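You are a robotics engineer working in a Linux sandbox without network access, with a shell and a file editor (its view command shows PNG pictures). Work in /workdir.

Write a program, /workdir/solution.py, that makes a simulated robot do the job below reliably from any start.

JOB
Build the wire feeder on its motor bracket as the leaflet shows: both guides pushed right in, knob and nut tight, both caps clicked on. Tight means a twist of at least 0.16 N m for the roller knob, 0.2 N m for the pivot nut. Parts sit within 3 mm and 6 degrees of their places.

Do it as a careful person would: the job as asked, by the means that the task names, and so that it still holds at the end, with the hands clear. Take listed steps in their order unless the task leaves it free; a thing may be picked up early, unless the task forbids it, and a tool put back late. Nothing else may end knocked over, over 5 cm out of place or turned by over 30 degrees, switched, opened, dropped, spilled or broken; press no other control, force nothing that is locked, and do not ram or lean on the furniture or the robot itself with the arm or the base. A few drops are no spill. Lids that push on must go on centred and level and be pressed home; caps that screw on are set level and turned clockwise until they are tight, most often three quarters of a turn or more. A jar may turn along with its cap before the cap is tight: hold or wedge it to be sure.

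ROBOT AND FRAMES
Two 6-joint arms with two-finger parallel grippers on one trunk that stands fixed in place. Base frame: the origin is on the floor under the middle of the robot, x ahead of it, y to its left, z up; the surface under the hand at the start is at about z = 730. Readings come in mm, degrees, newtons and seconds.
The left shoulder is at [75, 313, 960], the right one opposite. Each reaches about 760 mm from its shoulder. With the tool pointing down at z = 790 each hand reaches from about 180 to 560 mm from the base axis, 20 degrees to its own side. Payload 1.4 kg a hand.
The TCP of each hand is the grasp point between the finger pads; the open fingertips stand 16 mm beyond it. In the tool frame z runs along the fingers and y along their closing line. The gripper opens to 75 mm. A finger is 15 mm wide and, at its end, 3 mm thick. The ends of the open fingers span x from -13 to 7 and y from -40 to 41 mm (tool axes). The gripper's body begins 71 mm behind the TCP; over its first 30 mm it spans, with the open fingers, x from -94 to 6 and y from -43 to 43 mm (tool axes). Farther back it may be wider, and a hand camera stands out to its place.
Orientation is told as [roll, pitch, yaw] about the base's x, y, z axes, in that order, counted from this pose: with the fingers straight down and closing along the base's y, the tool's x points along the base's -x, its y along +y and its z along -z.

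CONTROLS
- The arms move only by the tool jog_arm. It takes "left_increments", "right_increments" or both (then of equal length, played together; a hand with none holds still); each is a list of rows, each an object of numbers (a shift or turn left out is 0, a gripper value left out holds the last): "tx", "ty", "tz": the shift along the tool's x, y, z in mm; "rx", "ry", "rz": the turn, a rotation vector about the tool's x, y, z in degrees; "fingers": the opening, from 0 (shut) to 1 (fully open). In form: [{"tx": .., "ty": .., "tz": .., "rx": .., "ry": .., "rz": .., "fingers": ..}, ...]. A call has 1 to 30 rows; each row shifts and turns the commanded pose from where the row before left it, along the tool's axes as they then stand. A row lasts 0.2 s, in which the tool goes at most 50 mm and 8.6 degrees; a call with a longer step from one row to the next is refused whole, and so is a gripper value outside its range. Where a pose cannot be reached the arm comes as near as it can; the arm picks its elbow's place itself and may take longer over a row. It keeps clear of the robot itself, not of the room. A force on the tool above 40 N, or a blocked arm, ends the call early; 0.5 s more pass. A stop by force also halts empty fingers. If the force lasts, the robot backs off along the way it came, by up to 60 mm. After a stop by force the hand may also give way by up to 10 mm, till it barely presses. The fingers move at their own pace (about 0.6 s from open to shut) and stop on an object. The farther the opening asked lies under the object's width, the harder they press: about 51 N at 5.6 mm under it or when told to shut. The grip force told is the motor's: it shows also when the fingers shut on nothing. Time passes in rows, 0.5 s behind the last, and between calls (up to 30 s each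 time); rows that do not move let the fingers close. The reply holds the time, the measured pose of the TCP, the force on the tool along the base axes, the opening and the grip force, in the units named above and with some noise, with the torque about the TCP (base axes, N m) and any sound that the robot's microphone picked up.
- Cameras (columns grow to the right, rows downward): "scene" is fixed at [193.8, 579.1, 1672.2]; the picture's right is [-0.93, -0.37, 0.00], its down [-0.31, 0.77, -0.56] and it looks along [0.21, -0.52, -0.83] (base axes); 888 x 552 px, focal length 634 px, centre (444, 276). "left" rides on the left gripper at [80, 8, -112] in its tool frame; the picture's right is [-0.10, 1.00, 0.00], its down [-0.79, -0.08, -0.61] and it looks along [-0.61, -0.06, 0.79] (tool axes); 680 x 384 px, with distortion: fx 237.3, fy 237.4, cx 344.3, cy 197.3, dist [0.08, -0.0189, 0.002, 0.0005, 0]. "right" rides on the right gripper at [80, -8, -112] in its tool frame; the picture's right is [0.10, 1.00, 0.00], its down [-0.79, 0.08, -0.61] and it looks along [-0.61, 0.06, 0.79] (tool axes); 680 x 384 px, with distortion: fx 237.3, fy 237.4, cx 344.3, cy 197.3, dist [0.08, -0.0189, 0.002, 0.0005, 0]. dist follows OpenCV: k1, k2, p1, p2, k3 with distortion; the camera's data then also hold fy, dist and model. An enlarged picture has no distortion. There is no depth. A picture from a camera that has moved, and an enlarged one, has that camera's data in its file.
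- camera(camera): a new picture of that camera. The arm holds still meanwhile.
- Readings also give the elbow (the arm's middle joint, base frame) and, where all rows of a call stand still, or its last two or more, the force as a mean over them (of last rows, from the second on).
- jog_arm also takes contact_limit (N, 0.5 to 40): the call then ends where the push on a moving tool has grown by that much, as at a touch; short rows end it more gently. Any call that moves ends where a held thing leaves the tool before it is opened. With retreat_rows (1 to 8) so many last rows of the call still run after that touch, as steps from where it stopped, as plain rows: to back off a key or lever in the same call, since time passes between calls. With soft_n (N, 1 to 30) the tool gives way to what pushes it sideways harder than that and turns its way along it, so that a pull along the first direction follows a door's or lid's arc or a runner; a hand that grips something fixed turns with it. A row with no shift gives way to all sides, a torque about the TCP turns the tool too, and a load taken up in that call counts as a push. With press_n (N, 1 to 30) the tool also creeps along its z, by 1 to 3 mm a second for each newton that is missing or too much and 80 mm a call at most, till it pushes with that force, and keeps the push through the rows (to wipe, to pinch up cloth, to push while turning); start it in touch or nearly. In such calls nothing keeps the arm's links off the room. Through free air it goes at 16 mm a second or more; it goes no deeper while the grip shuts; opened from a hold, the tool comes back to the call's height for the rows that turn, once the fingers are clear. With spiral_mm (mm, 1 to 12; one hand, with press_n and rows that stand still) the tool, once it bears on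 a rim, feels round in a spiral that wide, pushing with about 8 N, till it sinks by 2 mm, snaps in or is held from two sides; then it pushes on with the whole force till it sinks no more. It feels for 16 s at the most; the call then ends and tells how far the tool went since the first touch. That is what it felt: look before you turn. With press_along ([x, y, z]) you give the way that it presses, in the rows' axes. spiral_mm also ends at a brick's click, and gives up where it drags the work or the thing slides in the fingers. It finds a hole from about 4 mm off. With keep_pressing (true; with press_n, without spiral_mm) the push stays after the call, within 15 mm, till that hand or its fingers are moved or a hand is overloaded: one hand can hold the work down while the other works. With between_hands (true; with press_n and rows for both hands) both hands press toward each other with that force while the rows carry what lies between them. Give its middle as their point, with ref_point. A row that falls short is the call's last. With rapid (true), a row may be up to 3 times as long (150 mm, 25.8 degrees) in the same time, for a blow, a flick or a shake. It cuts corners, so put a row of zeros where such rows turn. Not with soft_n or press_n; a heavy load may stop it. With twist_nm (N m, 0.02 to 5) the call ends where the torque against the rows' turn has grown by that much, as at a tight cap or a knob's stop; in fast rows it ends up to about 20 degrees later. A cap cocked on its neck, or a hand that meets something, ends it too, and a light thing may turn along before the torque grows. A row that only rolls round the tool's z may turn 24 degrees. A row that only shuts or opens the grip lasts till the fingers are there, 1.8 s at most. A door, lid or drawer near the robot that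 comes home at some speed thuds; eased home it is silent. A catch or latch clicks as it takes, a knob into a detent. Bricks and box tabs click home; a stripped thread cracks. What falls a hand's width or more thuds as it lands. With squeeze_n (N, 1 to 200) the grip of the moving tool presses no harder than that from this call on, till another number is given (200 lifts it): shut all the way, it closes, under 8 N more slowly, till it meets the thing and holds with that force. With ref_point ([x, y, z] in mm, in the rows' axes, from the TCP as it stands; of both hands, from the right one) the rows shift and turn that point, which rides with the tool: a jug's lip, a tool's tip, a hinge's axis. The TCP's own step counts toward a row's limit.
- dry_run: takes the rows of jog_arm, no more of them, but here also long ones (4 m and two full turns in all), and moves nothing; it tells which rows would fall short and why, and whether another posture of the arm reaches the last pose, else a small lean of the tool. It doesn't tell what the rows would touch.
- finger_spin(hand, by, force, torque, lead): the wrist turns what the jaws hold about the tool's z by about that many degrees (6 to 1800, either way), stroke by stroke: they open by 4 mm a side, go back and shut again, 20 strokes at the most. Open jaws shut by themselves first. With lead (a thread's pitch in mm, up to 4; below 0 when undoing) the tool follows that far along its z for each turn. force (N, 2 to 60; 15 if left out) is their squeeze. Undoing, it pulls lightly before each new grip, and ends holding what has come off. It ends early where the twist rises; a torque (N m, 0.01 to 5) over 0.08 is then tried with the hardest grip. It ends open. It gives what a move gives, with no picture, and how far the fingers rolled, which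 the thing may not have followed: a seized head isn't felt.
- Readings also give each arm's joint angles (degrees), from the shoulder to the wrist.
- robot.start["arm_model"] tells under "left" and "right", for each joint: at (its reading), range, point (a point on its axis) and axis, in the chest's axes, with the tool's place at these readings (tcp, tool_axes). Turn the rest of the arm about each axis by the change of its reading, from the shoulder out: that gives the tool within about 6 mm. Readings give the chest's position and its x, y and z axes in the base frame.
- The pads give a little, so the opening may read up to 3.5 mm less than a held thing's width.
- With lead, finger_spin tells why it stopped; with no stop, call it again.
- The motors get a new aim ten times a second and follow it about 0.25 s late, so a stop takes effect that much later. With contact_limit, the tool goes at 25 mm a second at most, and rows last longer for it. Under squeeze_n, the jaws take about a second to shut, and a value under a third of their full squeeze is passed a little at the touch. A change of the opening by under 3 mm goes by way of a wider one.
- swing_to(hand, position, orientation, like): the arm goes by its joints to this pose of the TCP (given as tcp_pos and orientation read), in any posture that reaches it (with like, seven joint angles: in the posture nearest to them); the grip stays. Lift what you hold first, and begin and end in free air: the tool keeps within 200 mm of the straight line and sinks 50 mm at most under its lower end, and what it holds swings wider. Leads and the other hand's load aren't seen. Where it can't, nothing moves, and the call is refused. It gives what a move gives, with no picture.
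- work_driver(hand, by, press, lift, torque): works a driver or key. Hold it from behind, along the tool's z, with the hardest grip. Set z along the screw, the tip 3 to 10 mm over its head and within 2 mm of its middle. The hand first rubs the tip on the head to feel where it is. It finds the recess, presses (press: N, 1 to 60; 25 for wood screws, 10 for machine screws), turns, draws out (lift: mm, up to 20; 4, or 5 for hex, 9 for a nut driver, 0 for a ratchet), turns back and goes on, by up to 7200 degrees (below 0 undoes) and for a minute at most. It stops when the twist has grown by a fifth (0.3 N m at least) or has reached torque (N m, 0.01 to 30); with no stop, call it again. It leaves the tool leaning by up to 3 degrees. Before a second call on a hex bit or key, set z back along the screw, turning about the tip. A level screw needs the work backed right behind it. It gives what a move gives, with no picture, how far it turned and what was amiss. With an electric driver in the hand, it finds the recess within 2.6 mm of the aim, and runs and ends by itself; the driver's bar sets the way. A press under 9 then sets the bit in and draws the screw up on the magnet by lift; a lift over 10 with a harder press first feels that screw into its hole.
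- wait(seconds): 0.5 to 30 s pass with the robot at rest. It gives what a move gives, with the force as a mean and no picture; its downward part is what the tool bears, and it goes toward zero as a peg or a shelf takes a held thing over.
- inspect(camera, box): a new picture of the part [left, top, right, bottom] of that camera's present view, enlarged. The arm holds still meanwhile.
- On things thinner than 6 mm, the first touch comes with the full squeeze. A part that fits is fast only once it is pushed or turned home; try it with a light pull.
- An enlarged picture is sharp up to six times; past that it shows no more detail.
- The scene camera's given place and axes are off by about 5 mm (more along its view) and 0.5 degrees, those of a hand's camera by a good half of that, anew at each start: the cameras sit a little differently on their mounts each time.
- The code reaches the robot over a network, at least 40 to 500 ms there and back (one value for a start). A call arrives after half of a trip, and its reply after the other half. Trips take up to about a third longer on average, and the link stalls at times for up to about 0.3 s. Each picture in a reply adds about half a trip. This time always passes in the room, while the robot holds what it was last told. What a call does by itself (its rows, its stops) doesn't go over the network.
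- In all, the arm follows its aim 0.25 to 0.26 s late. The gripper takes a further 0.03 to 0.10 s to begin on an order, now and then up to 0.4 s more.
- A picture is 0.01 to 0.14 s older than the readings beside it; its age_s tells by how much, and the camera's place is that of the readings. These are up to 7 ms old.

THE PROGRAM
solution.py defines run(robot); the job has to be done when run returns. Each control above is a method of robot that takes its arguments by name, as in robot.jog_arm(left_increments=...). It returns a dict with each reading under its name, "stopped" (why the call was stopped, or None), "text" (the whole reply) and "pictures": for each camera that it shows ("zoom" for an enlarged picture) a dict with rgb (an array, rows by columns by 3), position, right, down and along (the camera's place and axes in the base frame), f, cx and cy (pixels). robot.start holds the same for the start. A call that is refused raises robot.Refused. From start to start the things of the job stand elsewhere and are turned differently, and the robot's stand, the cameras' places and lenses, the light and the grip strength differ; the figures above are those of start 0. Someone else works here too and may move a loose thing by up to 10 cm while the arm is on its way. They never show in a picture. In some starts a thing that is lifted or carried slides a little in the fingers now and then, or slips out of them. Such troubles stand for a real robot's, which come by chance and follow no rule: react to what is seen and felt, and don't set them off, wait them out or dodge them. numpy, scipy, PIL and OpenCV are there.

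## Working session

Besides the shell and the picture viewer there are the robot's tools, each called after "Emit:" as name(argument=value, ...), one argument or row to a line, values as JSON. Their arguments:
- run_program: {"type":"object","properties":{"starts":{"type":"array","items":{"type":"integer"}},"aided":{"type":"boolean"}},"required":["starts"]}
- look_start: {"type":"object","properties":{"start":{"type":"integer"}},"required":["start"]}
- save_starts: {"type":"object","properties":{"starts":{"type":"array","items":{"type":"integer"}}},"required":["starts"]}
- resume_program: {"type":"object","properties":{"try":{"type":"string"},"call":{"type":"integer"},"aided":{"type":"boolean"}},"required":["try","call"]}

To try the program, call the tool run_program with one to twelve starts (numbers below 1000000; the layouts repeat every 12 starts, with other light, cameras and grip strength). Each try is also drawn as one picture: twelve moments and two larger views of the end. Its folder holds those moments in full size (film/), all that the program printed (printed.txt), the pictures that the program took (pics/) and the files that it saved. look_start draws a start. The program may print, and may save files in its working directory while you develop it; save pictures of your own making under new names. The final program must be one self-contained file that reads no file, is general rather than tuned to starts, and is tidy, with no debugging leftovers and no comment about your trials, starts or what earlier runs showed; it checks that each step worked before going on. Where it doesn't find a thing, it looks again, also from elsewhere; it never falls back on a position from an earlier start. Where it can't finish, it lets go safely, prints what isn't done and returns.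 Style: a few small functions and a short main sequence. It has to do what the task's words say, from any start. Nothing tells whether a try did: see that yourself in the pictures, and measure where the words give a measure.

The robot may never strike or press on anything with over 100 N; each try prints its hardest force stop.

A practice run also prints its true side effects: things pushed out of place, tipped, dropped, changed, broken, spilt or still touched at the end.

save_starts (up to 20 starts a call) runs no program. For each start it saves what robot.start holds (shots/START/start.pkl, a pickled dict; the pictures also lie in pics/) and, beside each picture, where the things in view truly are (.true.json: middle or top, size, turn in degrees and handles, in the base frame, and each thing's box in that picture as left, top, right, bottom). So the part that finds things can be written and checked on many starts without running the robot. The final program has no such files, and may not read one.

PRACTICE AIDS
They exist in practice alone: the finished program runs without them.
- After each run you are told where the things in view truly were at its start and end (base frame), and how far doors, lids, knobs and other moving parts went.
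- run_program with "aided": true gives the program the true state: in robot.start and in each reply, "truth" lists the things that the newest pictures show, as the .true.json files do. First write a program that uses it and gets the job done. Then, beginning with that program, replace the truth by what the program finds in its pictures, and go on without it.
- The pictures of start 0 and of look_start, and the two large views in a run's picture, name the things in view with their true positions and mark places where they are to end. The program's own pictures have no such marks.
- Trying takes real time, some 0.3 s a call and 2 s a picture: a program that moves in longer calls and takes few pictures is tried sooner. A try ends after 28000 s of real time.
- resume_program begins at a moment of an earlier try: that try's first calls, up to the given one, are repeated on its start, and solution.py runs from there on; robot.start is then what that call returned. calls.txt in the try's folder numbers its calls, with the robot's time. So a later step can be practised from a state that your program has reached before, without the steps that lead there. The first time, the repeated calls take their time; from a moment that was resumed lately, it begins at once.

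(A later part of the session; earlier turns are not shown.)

Emit:
run_program(
  starts=[1,3,6,9],
)

```text
start 1: the program ran to its end; ended at 1486 s after 908 calls; force stops 0; side effects: none; picture: runs/029_start1/film.png
truly, at the start (base frame, mm): feed motor bracket middle [463.0, -117.0, 781.0], turned -87.0 degrees; drive roller middle [236.0, -65.0, 736.0], turned -176.0 degrees; inlet guide middle [487.0, 124.0, 746.0], turned -164.0 degrees; outlet guide middle [456.0, -394.0, 746.0], turned 127.0 degrees; pressure arm middle [366.0, 235.0, 754.0], turned -159.0 degrees; pressure bearing middle [295.0, -183.0, 734.0], turned -86.0 degrees; tension lever middle [285.0, -379.0, 738.0], turned 5.0 degrees; roller knob middle [303.0, -70.0, 738.0], turned 81.0 degrees; pivot nut middle [493.0, 12.0, 737.0], turned -4.0 degrees; bearing cap middle [257.0, -464.0, 736.0], turned -141.0 degrees; lever cap middle [369.0, -481.0, 736.0], turned -7.0 degrees; roller parts board middle [403.0, 154.0, 742.0], turned -103.0 degrees; lever parts board middle [423.0, -324.0, 742.0], turned -96.0 degrees
truly, at the end (base frame, mm): feed motor bracket middle [457.0, -102.0, 781.0], turned -96.0 degrees; drive roller middle [421.0, -98.0, 808.0], turned -136.0 degrees; inlet guide middle [443.0, -51.0, 807.0], turned 84.0 degrees; outlet guide middle [432.0, -149.0, 807.0], turned -96.0 degrees; pressure arm middle [462.0, -104.0, 810.0], turned -96.0 degrees; pressure bearing middle [451.0, -102.0, 807.0], turned -157.0 degrees; tension lever middle [314.0, -155.0, 738.0], turned -33.0 degrees; roller knob middle [421.0, -98.0, 823.0], turned 118.0 degrees; pivot nut middle [478.0, -59.0, 817.0], turned -77.0 degrees; bearing cap middle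 [451.0, -102.0, 819.0], turned -88.0 degrees; lever cap middle [369.0, -481.0, 736.0], turned -7.0 degrees; lever parts board middle [423.0, -324.0, 742.0], turned -96.0 degrees; roller parts board middle [403.0, 154.0, 742.0], turned -103.0 degrees; wire feeder leaflet middle [739.0, -152.0, 863.0], turned -94.0 degrees
truly, parts that move: castor wheel turns from 0 (shut) to 360 (open) degrees: -0.1 at the start, -0.1 to -0.1 on the way, -0.1 at the end; castor fork turns from 0 (shut) to 360 (open) degrees: -1.6 at the start, -1.6 to -1.5 on the way, -1.6 at the end; castor fork turns from 0 (shut) to 360 (open) degrees: -1.5 at the start, -1.5 to -1.5 on the way, -1.5 at the end; castor fork turns from 0 (shut) to 360 (open) degrees: -1.6 at the start, -1.6 to -1.6 on the way, -1.6 at the end

start 3: the program ran to its end; ended at 196 s after 166 calls; force stops 0; side effects: wf base is still touched; wf outlet is still touched; picture: runs/029_start3/film.png
truly, at the start (base frame, mm): feed motor bracket middle [415.0, -29.0, 781.0], turned 42.0 degrees; drive roller middle [242.0, 78.0, 736.0], turned -37.0 degrees; inlet guide middle [560.0, 261.0, 736.0], turned 112.0 degrees; outlet guide middle [449.0, -187.0, 746.0], turned 99.0 degrees; pressure arm middle [340.0, 337.0, 744.0], turned 3.0 degrees; pressure bearing middle [239.0, -50.0, 734.0], turned 109.0 degrees; tension lever middle [281.0, -234.0, 742.0], turned 143.0 degrees; roller knob middle [263.0, 225.0, 738.0], turned 164.0 degrees; pivot nut middle [542.0, 119.0, 737.0], turned 112.0 degrees; bearing cap middle [272.0, -321.0, 736.0], turned 140.0 degrees; lever cap middle [393.0, -374.0, 736.0], turned -60.0 degrees; roller parts board middle [410.0, 230.0, 742.0],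 turned -90.0 degrees; lever parts board middle [410.0, -250.0, 742.0], turned -90.0 degrees; wire feeder leaflet middle [707.0, 38.0, 863.0], turned -90.0 degrees
truly, at the end (base frame, mm): feed motor bracket middle [415.0, -29.0, 781.0], turned 42.0 degrees; drive roller middle [242.0, 78.0, 736.0], turned -37.0 degrees; inlet guide middle [391.0, -76.0, 807.0], turned -138.0 degrees; outlet guide middle [498.0, 18.0, 813.0], turned 45.0 degrees; pressure arm middle [340.0, 337.0, 744.0], turned 3.0 degrees; pressure bearing middle [239.0, -50.0, 734.0], turned 109.0 degrees; tension lever middle [281.0, -234.0, 742.0], turned 143.0 degrees; roller knob middle [263.0, 225.0, 738.0], turned 164.0 degrees; pivot nut middle [542.0, 119.0, 737.0], turned 112.0 degrees; bearing cap middle [272.0, -321.0, 736.0], turned 140.0 degrees; lever cap middle [393.0, -374.0, 736.0], turned -60.0 degrees; wire feeder leaflet middle [707.0, 38.0, 863.0], turned -90.0 degrees; roller parts board middle [410.0, 230.0, 742.0], turned -90.0 degrees; lever parts board middle [410.0, -250.0, 742.0], turned -90.0 degrees
truly, parts that move: castor wheel turns from 0 (shut) to 360 (open) degrees: -0.1 at the start, -0.1 to -0.1 on the way, -0.1 at the end; castor fork turns from 0 (shut) to 360 (open) degrees: -1.6 at the start, -1.6 to -1.5 on the way, -1.6 at the end

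start 6: the program ran to its end; ended at 317 s after 320 calls; force stops 0; side effects: wf outlet is still touched; wf base is still touched; picture: runs/029_start6/film.png
truly, at the start (base frame, mm): feed motor bracket middle [422.0, -55.0, 781.0], turned -45.0 degrees; drive roller middle [542.0, 298.0, 736.0], turned 126.0 degrees; inlet guide middle [515.0, 224.0, 746.0], turned 109.0 degrees; outlet guide middle [422.0, -286.0, 746.0], turned 177.0 degrees; pressure arm middle [318.0, 245.0, 744.0], turned -128.0 degrees; pressure bearing middle [537.0, -262.0, 744.0], turned -88.0 degrees; tension lever middle [563.0, -206.0, 738.0], turned 80.0 degrees; roller knob middle [374.0, 107.0, 748.0], turned -13.0 degrees; pivot nut middle [549.0, 168.0, 747.0], turned -165.0 degrees; bearing cap middle [299.0, -346.0, 736.0], turned 138.0 degrees; lever cap middle [485.0, -461.0, 736.0], turned -177.0 degrees; roller parts board middle [466.0, 166.0, 742.0], turned -89.0 degrees; locking peg middle [322.0, -664.0, 747.0], turned -90.0 degrees; castor wheel middle [425.0, -601.0, 746.0], turned to -0.1 degrees (shut 0.0, open 360.0); castor bag middle [433.0, -628.0, 751.0]; castor fork middle [433.0, -620.0, 750.0], turned to -1.6 degrees (shut 0.0, open 360.0)
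truly, at the end (base frame, mm): feed motor bracket middle [399.0, -27.0, 781.0], turned -46.0 degrees; drive roller middle [542.0, 298.0, 736.0], turned 126.0 degrees; inlet guide middle [350.0, -6.0, 807.0], turned 134.0 degrees; outlet guide middle [423.0, -81.0, 808.0], turned -45.0 degrees; pressure arm middle [318.0, 245.0, 744.0], turned -128.0 degrees; pressure bearing middle [537.0, -262.0, 744.0], turned -88.0 degrees; tension lever middle [563.0, -206.0, 738.0], turned 80.0 degrees; roller knob middle [371.0, 119.0, 748.0], turned -15.0 degrees; pivot nut middle [548.0, 171.0, 747.0], turned -168.0 degrees; bearing cap middle [299.0, -346.0, 736.0], turned 138.0 degrees; lever cap middle [485.0, -461.0, 736.0], turned -177.0 degrees; lever parts board middle [460.0, -300.0, 742.0], turned -90.0 degrees; roller parts board middle [465.0, 173.0, 742.0], turned -91.0 degrees; wire feeder leaflet middle [773.0, -118.0, 863.0], turned -96.0 degrees
truly, parts that move: castor wheel turns from 0 (shut) to 360 (open) degrees: -0.1 at the start, -0.1 to -0.1 on the way, -0.1 at the end; castor fork turns from 0 (shut) to 360 (open) degrees: -1.6 at the start, -1.6 to -1.5 on the way, -1.6 at the end

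start 9: the program ran to its end; ended at 1177 s after 1022 calls; force stops 0; side effects: none; picture: runs/029_start9/film.png
truly, at the start (base frame, mm): feed motor bracket middle [410.0, -110.0, 781.0], turned -90.0 degrees; drive roller middle [261.0, 226.0, 736.0], turned -21.0 degrees; inlet guide middle [563.0, 148.0, 736.0], turned 121.0 degrees; outlet guide middle [426.0, -305.0, 746.0], turned 62.0 degrees; pressure arm middle [245.0, 9.0, 744.0], turned -73.0 degrees; pressure bearing middle [571.0, -161.0, 734.0], turned -62.0 degrees; tension lever middle [455.0, -227.0, 738.0], turned 84.0 degrees; roller knob middle [336.0, 11.0, 738.0], turned 64.0 degrees; pivot nut middle [564.0, -17.0, 737.0], turned -21.0 degrees; bearing cap middle [271.0, -328.0, 736.0], turned 139.0 degrees; lever cap middle [412.0, -391.0, 746.0], turned 115.0 degrees; roller parts board middle [410.0, 130.0, 742.0], turned -90.0 degrees; lever parts board middle [472.0, -360.0, 742.0], turned -91.0 degrees; wire feeder leaflet middle [740.0, -138.0, 863.0], turned -89.0 degrees
truly, at the end (base frame, mm): feed motor bracket middle [387.0, -115.0, 781.0], turned -92.0 degrees; drive roller middle [351.0, -114.0, 808.0], turned 84.0 degrees; inlet guide middle [369.0, -66.0, 807.0], turned 88.0 degrees; outlet guide middle [365.0, -164.0, 807.0], turned -92.0 degrees; pressure arm middle [392.0, -117.0, 810.0], turned -92.0 degrees; pressure bearing middle [380.0, -116.0, 807.0], turned -83.0 degrees; tension lever middle [391.0, -163.0, 820.0], turned -93.0 degrees; roller knob middle [351.0, -114.0, 823.0], turned 109.0 degrees; pivot nut middle [404.0, -71.0, 817.0], turned -15.0 degrees; bearing cap middle [380.0, -116.0, 819.0], turned 154.0 degrees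; lever cap middle [339.0, -161.0, 831.0], turned -52.0 degrees; lever parts board middle [472.0, -360.0, 742.0], turned -91.0 degrees; roller parts board middle [410.0, 130.0, 742.0], turned -90.0 degrees; wire feeder leaflet middle [740.0, -138.0, 863.0], turned -89.0 degrees
truly, parts that move: castor wheel turns from 0 (shut) to 360 (open) degrees: -0.1 at the start, -0.1 to -0.1 on the way, -0.1 at the end; castor fork turns from 0 (shut) to 360 (open) degrees: -1.6 at the start, -1.6 to -1.5 on the way, -1.6 at the end
```

```bash
cd /workdir && ls && ls dev dev/src && wc -l dev/src/* && ls runs | tail -20
```

```text
dev
pics
runs
shots
solution.py
start0
dev:
__pycache__
a1.py
a2.py
b0.py
b1.pkl
b1.py
build.py
c1.py
c2.py
c3.py
d0.py
d1.py
dbg.py
dv.py
e0.py
e1.py
e2.py
e3.py
ed.py
f0.py
f1.py
f2.py
f3.pkl
f3.py
f4.py
f5.py
fake.py
g1.py
g2.py
jg.py
k0.py
k1.py
k2.py
kin.py
ld.py
lg
main1.py
mont.py
old
p0.py
p1.py
p2.pkl
p2.py
p3.pkl
p3.py
plot.py
sol.py
src
tr.py
v

dev/src:
00_base.py
10_shapes.py
20_things.py
30_fit.py
35_search.py
37_colour.py
40_arm.py
45_ground.py
50_bench.py
55_look.py
60_plan.py
70_work.py
   76 dev/src/00_base.py
  130 dev/src/10_shapes.py
  140 dev/src/20_things.py
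  108 dev/src/30_fit.py
   38 dev/src/35_search.py
   91 dev/src/37_colour.py
  206 dev/src/40_arm.py
   36 dev/src/45_ground.py
  166 dev/src/50_bench.py
  113 dev/src/55_look.py
  152 dev/src/60_plan.py
  212 dev/src/70_work.py
 1468 total
019_start2
020_start2
021_start2
022_start2
023_start2
024_start2
024_start3
024_start6
024_start9
025_start1
025_start3
025_start6
025_start9
026_start9
027_start1
028_start1
029_start1
029_start3
029_start6
029_start9
```

```bash
cd /workdir/dev/src && cat 00_base* 10_shapes* 20_things*
```

```text
"""Builds the wire feeder on its motor bracket, in the leaflet's order.

The joint readings are only good to some millimetres and degrees, so all fine work is done relative to the
hand cameras: simple shape models of the bracket and of the parts are fitted to the edges in their pictures.
Poses are 4 x 4 matrices; units are mm, degrees, newtons and seconds.
"""
import functools
import itertools
from dataclasses import dataclass

import cv2
import numpy as np
from numpy.lib.stride_tricks import sliding_window_view
from numpy.linalg import inv, norm
from scipy import ndimage
from scipy.optimize import least_squares
from scipy.spatial import ConvexHull
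from scipy.spatial.transform import Rotation

X, Y, Z = np.eye(3)
HERE = np.eye(4)
TABLE = 730.0


class Trouble(Exception):
    """A step did not work out; the message says how."""


# ---------------------------------------------------------------------------------------------- poses

def shift(*offset):
    pose = np.eye(4)
    pose[:3, 3] = np.ravel(offset)
    return pose


def turn(axis, angle=1.0):
    pose = np.eye(4)
    pose[:3, :3] = cv2.Rodrigues(np.radians(angle) * np.asarray(axis, float))[0]
    return pose


def from_step(step):
    return shift(step[:3]) @ turn(step[3:])


def to_step(pose):
    return np.r_[pose[:3, 3], Rotation.from_matrix(pose[:3, :3]).as_rotvec(degrees=True)]


def carry(pose, points):
    return np.asarray(points) @ pose[:3, :3].T + pose[:3, 3]


def placed(poses, points):
    """The points as each of many poses carries them."""
    return points @ np.swapaxes(poses[..., :3, :3], -1, -2) + poses[..., None, :3, 3]


def unit(vector):
    return vector / np.maximum(norm(vector, axis=-1, keepdims=True), 1e-12)


def angle_between(a, b):
    return np.degrees(np.arctan2(norm(np.cross(a, b)), np.dot(a, b)))


def about(point, rotation):
    return shift(point) @ rotation @ shift(-point)


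def aimed(pose, axis, direction):
    """The pose, turned on the spot by the least that makes its own `axis` point along `direction`."""
    now = pose[:3, :3] @ axis
    swing = turn(unit(np.cross(now, direction)), angle_between(now, direction))
    return about(pose[:3, 3], swing) @ pose
# ---------------------------------------------------------------------------------------------- shapes

class Shape:
    """Convex solids, and the edges by which a camera knows them.

    An edge sample is a point, its tangent, two normals of which one must face the eye, and one that must not.
    A cone is kept as its frame and end circles, since its outline depends on the view.
    """

    def __init__(self, solids=(), edges=np.zeros((0, 5, 3)), cones=()):
        self.solids, self.edges, self.cones = list(solids), edges, list(cones)

    def __add__(self, other):
        return Shape(self.solids + other.solids, np.vstack([self.edges, other.edges]), self.cones + other.cones)

    def at(self, pose):
        edges = self.edges @ pose[:3, :3].T
        edges[:, 0] += pose[:3, 3]
        back = inv(pose)
        solids = [(carry(pose, corners), planes @ back) for corners, planes in self.solids]
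        return Shape(solids, edges, [(pose @ frame, *ends) for frame, *ends in self.cones])

    def plain(self):
        """The same solids without their edges."""
        return Shape(self.solids)

    def corners(self):
        return np.vstack([solid[0] for solid in self.solids])

    def hides(self, points, eye):
        """Which of the points cannot be seen from the eye."""
        hidden = np.zeros(len(points), bool)
        for _, planes in self.solids:
            start = planes[:, :3] @ points.T + planes[:, 3:] + 0.1
            end = (planes[:, :3] @ eye + planes[:, 3] + 0.1)[:, None]
            crossing = start / (start - end + 1e-9)
            enters = np.where(start > 0, np.where(end > 0, 2, crossing), 0).max(0)
            hidden |= enters < np.where(end > 0, crossing, 1).min(0)
        return hidden

    def distance(self, points, limit):
        """About how far each point is from the shape, up to the limit; below zero inside it."""
        flat = points.reshape(-1, 3)
        nearest = np.full(len(flat), limit, float)
        for corners, planes in self.solids:
            near = np.arange(len(flat))
            for axis in (2, 1, 0):
                along = flat[near, axis]
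                near = near[(along > corners[:, axis].min() - limit) & (along < corners[:, axis].max() + limit)]
            nearest[near] = np.minimum(nearest[near], (flat[near] @ planes[:, :3].T + planes[:, 3]).max(1))
        return nearest.reshape(points.shape[:-1])

    def outline(self, eye):
        """Points and tangents of the edges and rounded outlines that face the eye."""
        facing = np.einsum('nij,nj->in', self.edges[:, 2:], unit(eye - self.edges[:, 0]))
        samples = [self.edges[(facing[:2].max(0) > 0.1) & (facing[2] <= 0.1), :2]]
        for frame, z0, r0, z1, r1 in self.cones:
            x, y, z = (eye - frame[:3, 3]) @ frame[:3, :3]
            graze = (r0 + (r1 - r0) * (z - z0) / (z1 - z0)) / np.hypot(x, y)
            for side in (-1, 1) if abs(graze) < 0.8 else ():
                angle = np.arctan2(y, x) + side * np.arccos(graze)
                out = np.array([np.cos(angle), np.sin(angle), 0])
                samples.append(line(*carry(frame, [r0 * out + z0 * Z, r1 * out + z1 * Z])).edges[:, :2])
        samples = np.vstack(samples)
        return samples[:, 0], samples[:, 1]


def edge(points, tangents, face, other_face, away=0):
    return Shape(edges=np.stack(np.broadcast_arrays(points, tangents, face, other_face, away), 1))


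def line(start, end, face=Z, other_face=Z, away=0):
    span = np.subtract(end, start)
    count = int(min(norm(span) * 1.25, 3.1 * norm(span) ** 0.5))
    return edge(start + np.outer(np.arange(1, count + 1) / (count + 1), span), unit(span), face, other_face, away)


def spokes(count):
    angles = np.arange(count) * 2 * np.pi / count
    return np.c_[np.cos(angles), np.sin(angles), np.zeros(count)]


def ring(z, radius, face=Z, rim=False):
    """A circle round the z axis: a mark on a flat face or, as a rim, that face's outer edge."""
    out = spokes(int(17.1 * radius ** 0.5))
    return edge(radius * out + z * Z, np.cross(Z, out), face, out if rim else face)


def solid(corners):
    corners = np.array(corners, float)
    return Shape([(corners, np.unique(ConvexHull(corners).equations.round(5), axis=0))])


def box(xs, ys, zs):
    corners = np.array(list(itertools.product(xs, ys, zs)), float)
    shape = solid(corners)
    for a, b in itertools.combinations(corners, 2):
        if np.count_nonzero(a - b) == 1:
            shape += line(a, b, *np.diag(np.sign(a - corners.mean(0)))[a == b])
    return shape


def bevelled_box(xs, ys, zs, bevel, dark=False):
    """A box with cut edges; of a dark one only the outline shows."""
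    corners = np.array(list(itertools.product(xs, ys, zs)), float)
    outward = np.sign(corners - corners.mean(0))
    inner = corners - bevel * outward
    shape = solid(np.vstack([inner + bevel * outward * axis for axis in (X, Y, Z)]))
    for a, b in itertools.combinations(range(8), 2):
        faces = np.diag(outward[a])[outward[a] == outward[b]]
        for face in faces if len(faces) == 2 else ():
            cut = unit(faces.sum(0))
            for normals in ((face, face, cut), (cut, cut, face)) if dark else [(face, cut)]:
                shape += line(inner[a] + bevel * face, inner[b] + bevel * face, *normals)
    return shape


def cone(z0, r0, z1, r1, rims=(True, True)):
    shape = solid(np.vstack([r0 * spokes(16) + z0 * Z, r1 * spokes(16) + z1 * Z]))
    for z, radius, face in itertools.compress(((z0, r0, -Z), (z1, r1, Z)), rims):
        shape += ring(z, radius, face, rim=True)
    return shape + Shape(cones=[(HERE, z0, r0, z1, r1)])


def cylinder(z0, z1, radius, rims=(True, True)):
    return cone(z0, radius, z1, radius, rims)


def joined(shapes):
    return sum(shapes, Shape())
# ---------------------------------------------------------------------------------------------- the things

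SHAFT, PIVOT, LEVER_POST = shift(0, -36, 0), shift(-45, 16, 0), shift(47, -46, 0)
WOOD, GREEN, GREY, YELLOW, RED, BLUE, HIDDEN = range(7)
BEARING_PIN = shift(45, -23, 0)
NO_RIM, LOWER_RIM, UPPER_RIM = (False, False), (True, False), (False, True)


def bracket_shape():
    """The motor bracket; its origin lies on the table under its middle, and x runs from IN to OUT."""
    base = bevelled_box((-85, 85), (-80, 80), (0, 3.5), 0.5, dark=True)
    base += joined(ring(4, 3.33).at(shift(x, y, 0)) for x in (-74, 74) for y in (-68, 68))
    stand = box((-28, 28), (-64, -8), (4, 58)) + box((-55, 57), (59, 63), (4, 58))
    plate = bevelled_box((-59.93, 59.93), (-64.93, 64.93), (58, 65.8), 1.63, dark=True)
    plate += joined(ring(66, 3.87).at(shift(x, y, 0)) for x, y in ((-24, -54), (24, -54), (-20, 52), (20, 52)))
    stops = box((-15, 20), (25, 29), (65, 74)) + box((37, 57), (46, 54), (65, 80))
    block = box((43.9, 60.1), (-9.06, 9.06), (63, 85))
    block += (ring(43.9, 4.35, -Z) + ring(60.1, 4.35)).at(shift(0, 0, 78) @ turn(Y, 90))
    blocks = joined(block.at(shift(0, -20, 0) @ turn(Z, angle)) for angle in (0, 180))
    shaft = cylinder(66, 71, 7.95, UPPER_RIM) + cylinder(72, 81.6, 4.9, UPPER_RIM) + cylinder(82, 93.5, 3).plain()
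    pivot = cylinder(66, 79, 3.9, NO_RIM) + cylinder(79, 89.5, 3).plain()
    post = cylinder(66, 85.1, 6.95) + cone(85.1, 6.95, 86.1, 6.1, UPPER_RIM)
    post += cylinder(86, 100.85, 2.9, UPPER_RIM) + cone(100.85, 2.9, 102.1, 1.9, UPPER_RIM)
    posts = shaft.at(SHAFT) + pivot.at(PIVOT) + post.at(LEVER_POST)
    return base + stand.plain() + plate + stops.plain() + blocks + posts


def guide_shape():
    head = cylinder(0.3, 15.2, 7) + cone(15.2, 7, 16, 6.3, NO_RIM) + ring(16, 2.7)
    return head + cylinder(-29, 0.3, 4, NO_RIM) + cone(-38, 1.7, -29, 4, LOWER_RIM)


def roller_shape():
    body = cylinder(0.75, 11.25, 15) + cone(11.25, 15, 12, 14.4, UPPER_RIM) + ring(12, 5.96)
    groove = ring(4.6, 15, rim=True) + ring(6.5, 15, rim=True)
    return body + groove + cone(0, 14.4, 0.75, 15, NO_RIM)


def knob_shape():
    top = cylinder(14, 16.1, 12.7) + cone(16.1, 12.7, 17, 12, UPPER_RIM)
    return ring(0, 3.9, -Z) + cylinder(0, 5.5, 8, LOWER_RIM) + cylinder(5.5, 13.3, 13.5) + top


def arm_shape():
    hub = cylinder(0, 14, 9) + ring(14, 4.7) + ring(0, 4.7, -Z)
    bar = bevelled_box((5, 102), (-7, 7), (0, 13.9), 1.5) + bevelled_box((34, 56), (-31.6, -5), (0, 7), 1.5)
    pin = cylinder(7, 23.7, 4, UPPER_RIM) + cone(23.7, 4, 25, 2.77, UPPER_RIM)
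    fork = bevelled_box((82, 102), (-7.1, 7.1), (13.9, 21), 1)
    fork += joined(bevelled_box(prong, (-7.1, 7.1), (21, 29.1), 1) for prong in ((82, 88.4), (96, 102)))
    return hub + bar + pin.at(BEARING_PIN) + fork


def nut_shape():
    top = cone(14.2, 12.5, 15, 11.9, UPPER_RIM) + ring(15, 3.94)
    return ring(0, 3.9, -Z) + cylinder(0, 5, 7, LOWER_RIM) + cylinder(5, 14.2, 12.5) + top


def bearing_shape():
    face = cone(8.6, 13, 9, 12.4, NO_RIM) + ring(9, 10.64) + ring(9, 6.54) + ring(9, 4.42)
    return cone(0, 12.4, 0.4, 13, NO_RIM) + cylinder(0.4, 8.6, 13) + face


def cap_shape():
    groove = ring(8.28, 7, rim=True) + ring(9.54, 7, rim=True)
    return ring(0, 4, -Z) + cylinder(0.4, 11, 7) + groove + cone(11, 7, 12, 6.35, UPPER_RIM)


def lever_shape():
    """The tension lever; its origin lies under its eye, and its rod runs along x."""
    eye = cylinder(0.2, 7.8, 7.8) + ring(8, 3.5) + ring(0, 3.5, -Z)
    rod = cylinder(6, 72, 3, NO_RIM) + cylinder(72, 80.6, 6.6, LOWER_RIM) + cylinder(80.6, 109.3, 10)
    return eye + rod.at(shift(0, 0, 4) @ turn(Y, 90))


@dataclass(eq=False)
class Part:
    """A part, which goes onto its seat along its own -z."""
    name: str
    shape: Shape
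    colour: int
    seat: np.ndarray            # its place on the bracket
    travel: float               # from the first touch to the seat
    width: float                # between the fingers
    grip: tuple                 # the ends of the line along which the pads may hold it
    clicks: bool = False        # it snaps on
    round: bool = True          # its turn about z does not matter
    height: float = 0.0         # given if it fits either way up
    torque: float = 0.0         # given if it screws on
    rides: str = ''             # the part that carries its seat
    pose: np.ndarray = None     # where it was last seen, while it is loose
    sure: float = 0.0           # how sure it is that it still lies there

    def __post_init__(self):
        middles = [corners.mean(0) for corners, _ in self.shape.solids]
        volumes = [ConvexHull(corners).volume for corners, _ in self.shape.solids]
        self.home = self.seat
        self.corners = self.shape.corners()
        self.size = np.ptp(self.corners, axis=0).max()
        self.middle = np.average(middles, 0, volumes)
        self.mark = middles[np.argmax(volumes)] if self.colour == RED else self.middle


def leaflet():
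    """The parts in the order in which they go on."""
    arm = PIVOT @ shift(0, 0, 66) @ turn(Z, 0.5)
    return [
        Part('inlet guide', guide_shape(), BLUE, shift(-60, -20, 78) @ turn(Y, -90), 38, 14, (6 * Z, 16 * Z)),
        Part('outlet guide', guide_shape(), YELLOW, shift(60, -20, 78) @ turn(Y, 90), 38, 14, (6 * Z, 16 * Z)),
        Part('drive roller', roller_shape(), GREY, SHAFT @ shift(0, 0, 72), 22, 30, (Z, 11 * Z), height=12),
        Part('roller knob', knob_shape(), GREY, SHAFT @ shift(0, 0, 84), 10, 27, (5 * Z, 14 * Z), torque=0.16),
        Part('pressure arm', arm_shape(), GREY, arm, 24, 18, (Z, 13 * Z), round=False),
        Part('pivot nut', nut_shape(), YELLOW, PIVOT @ shift(0, 0, 80), 10, 25, (5 * Z, 14 * Z), torque=0.2),
        Part('pressure bearing', bearing_shape(), RED, arm @ BEARING_PIN @ shift(0, 0, 7), 18, 26,
             (0.5 * Z, 8.5 * Z), height=9, rides='pressure arm'),
        Part('bearing cap', cap_shape(), GREY, arm @ BEARING_PIN @ shift(0, 0, 16), 9, 14, (Z, 11 * Z),
             clicks=True, rides='pressure arm'),
        Part('tension lever', lever_shape(), RED, LEVER_POST @ shift(0, 0, 86) @ turn(Z, 90), 16, 16,
             (0.5 * Z, 7.5 * Z), round=False, height=8),
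        Part('lever cap', cap_shape(), YELLOW, LEVER_POST @ shift(0, 0, 94), 8, 14, (Z, 11 * Z), clicks=True),
    ]


def finger_sections(opening):
    """Corners of a finger's cross-sections in the tool's frame, from its tip to its root."""
    sections = ((16, -5.5, 6.2, 3), (-13, -33, 5.8, 8.5), (-52, -95, 5.8, 26), (-71, -95, 5.8, 26))
    return np.array([[(x, opening / 2 + y, z) for x in (back, front) for y in (0, thick)]
                     for z, back, front, thick in sections])


def fingers_shape(opening):
    sections = finger_sections(opening)
    return joined(solid(np.vstack(sections[k:k + 2]) * [1, side, 1]) for k in (0, 1) for side in (-1, 1))


def finger_edges(opening):
    """The edges of the fingers that their own camera sees."""
    edges = np.array([[(5, 0, 16), (-5, 0, 16)], [(-6.84, -0.35, 14), (-33.2, 0.91, -14)],
                      [(5.59, 3.27, 14), (5.61, 7.69, -10.9)], [(5.61, 7.69, -10.9), (5.47, 20, -40)],
                      [(6.15, 0, 15.5), (6.15, 2.5, 15.5)]]) + opening / 2 * Y
    return joined(line(*(ends * [1, side, 1]), X, X) for ends in edges for side in (-1, 1))
```

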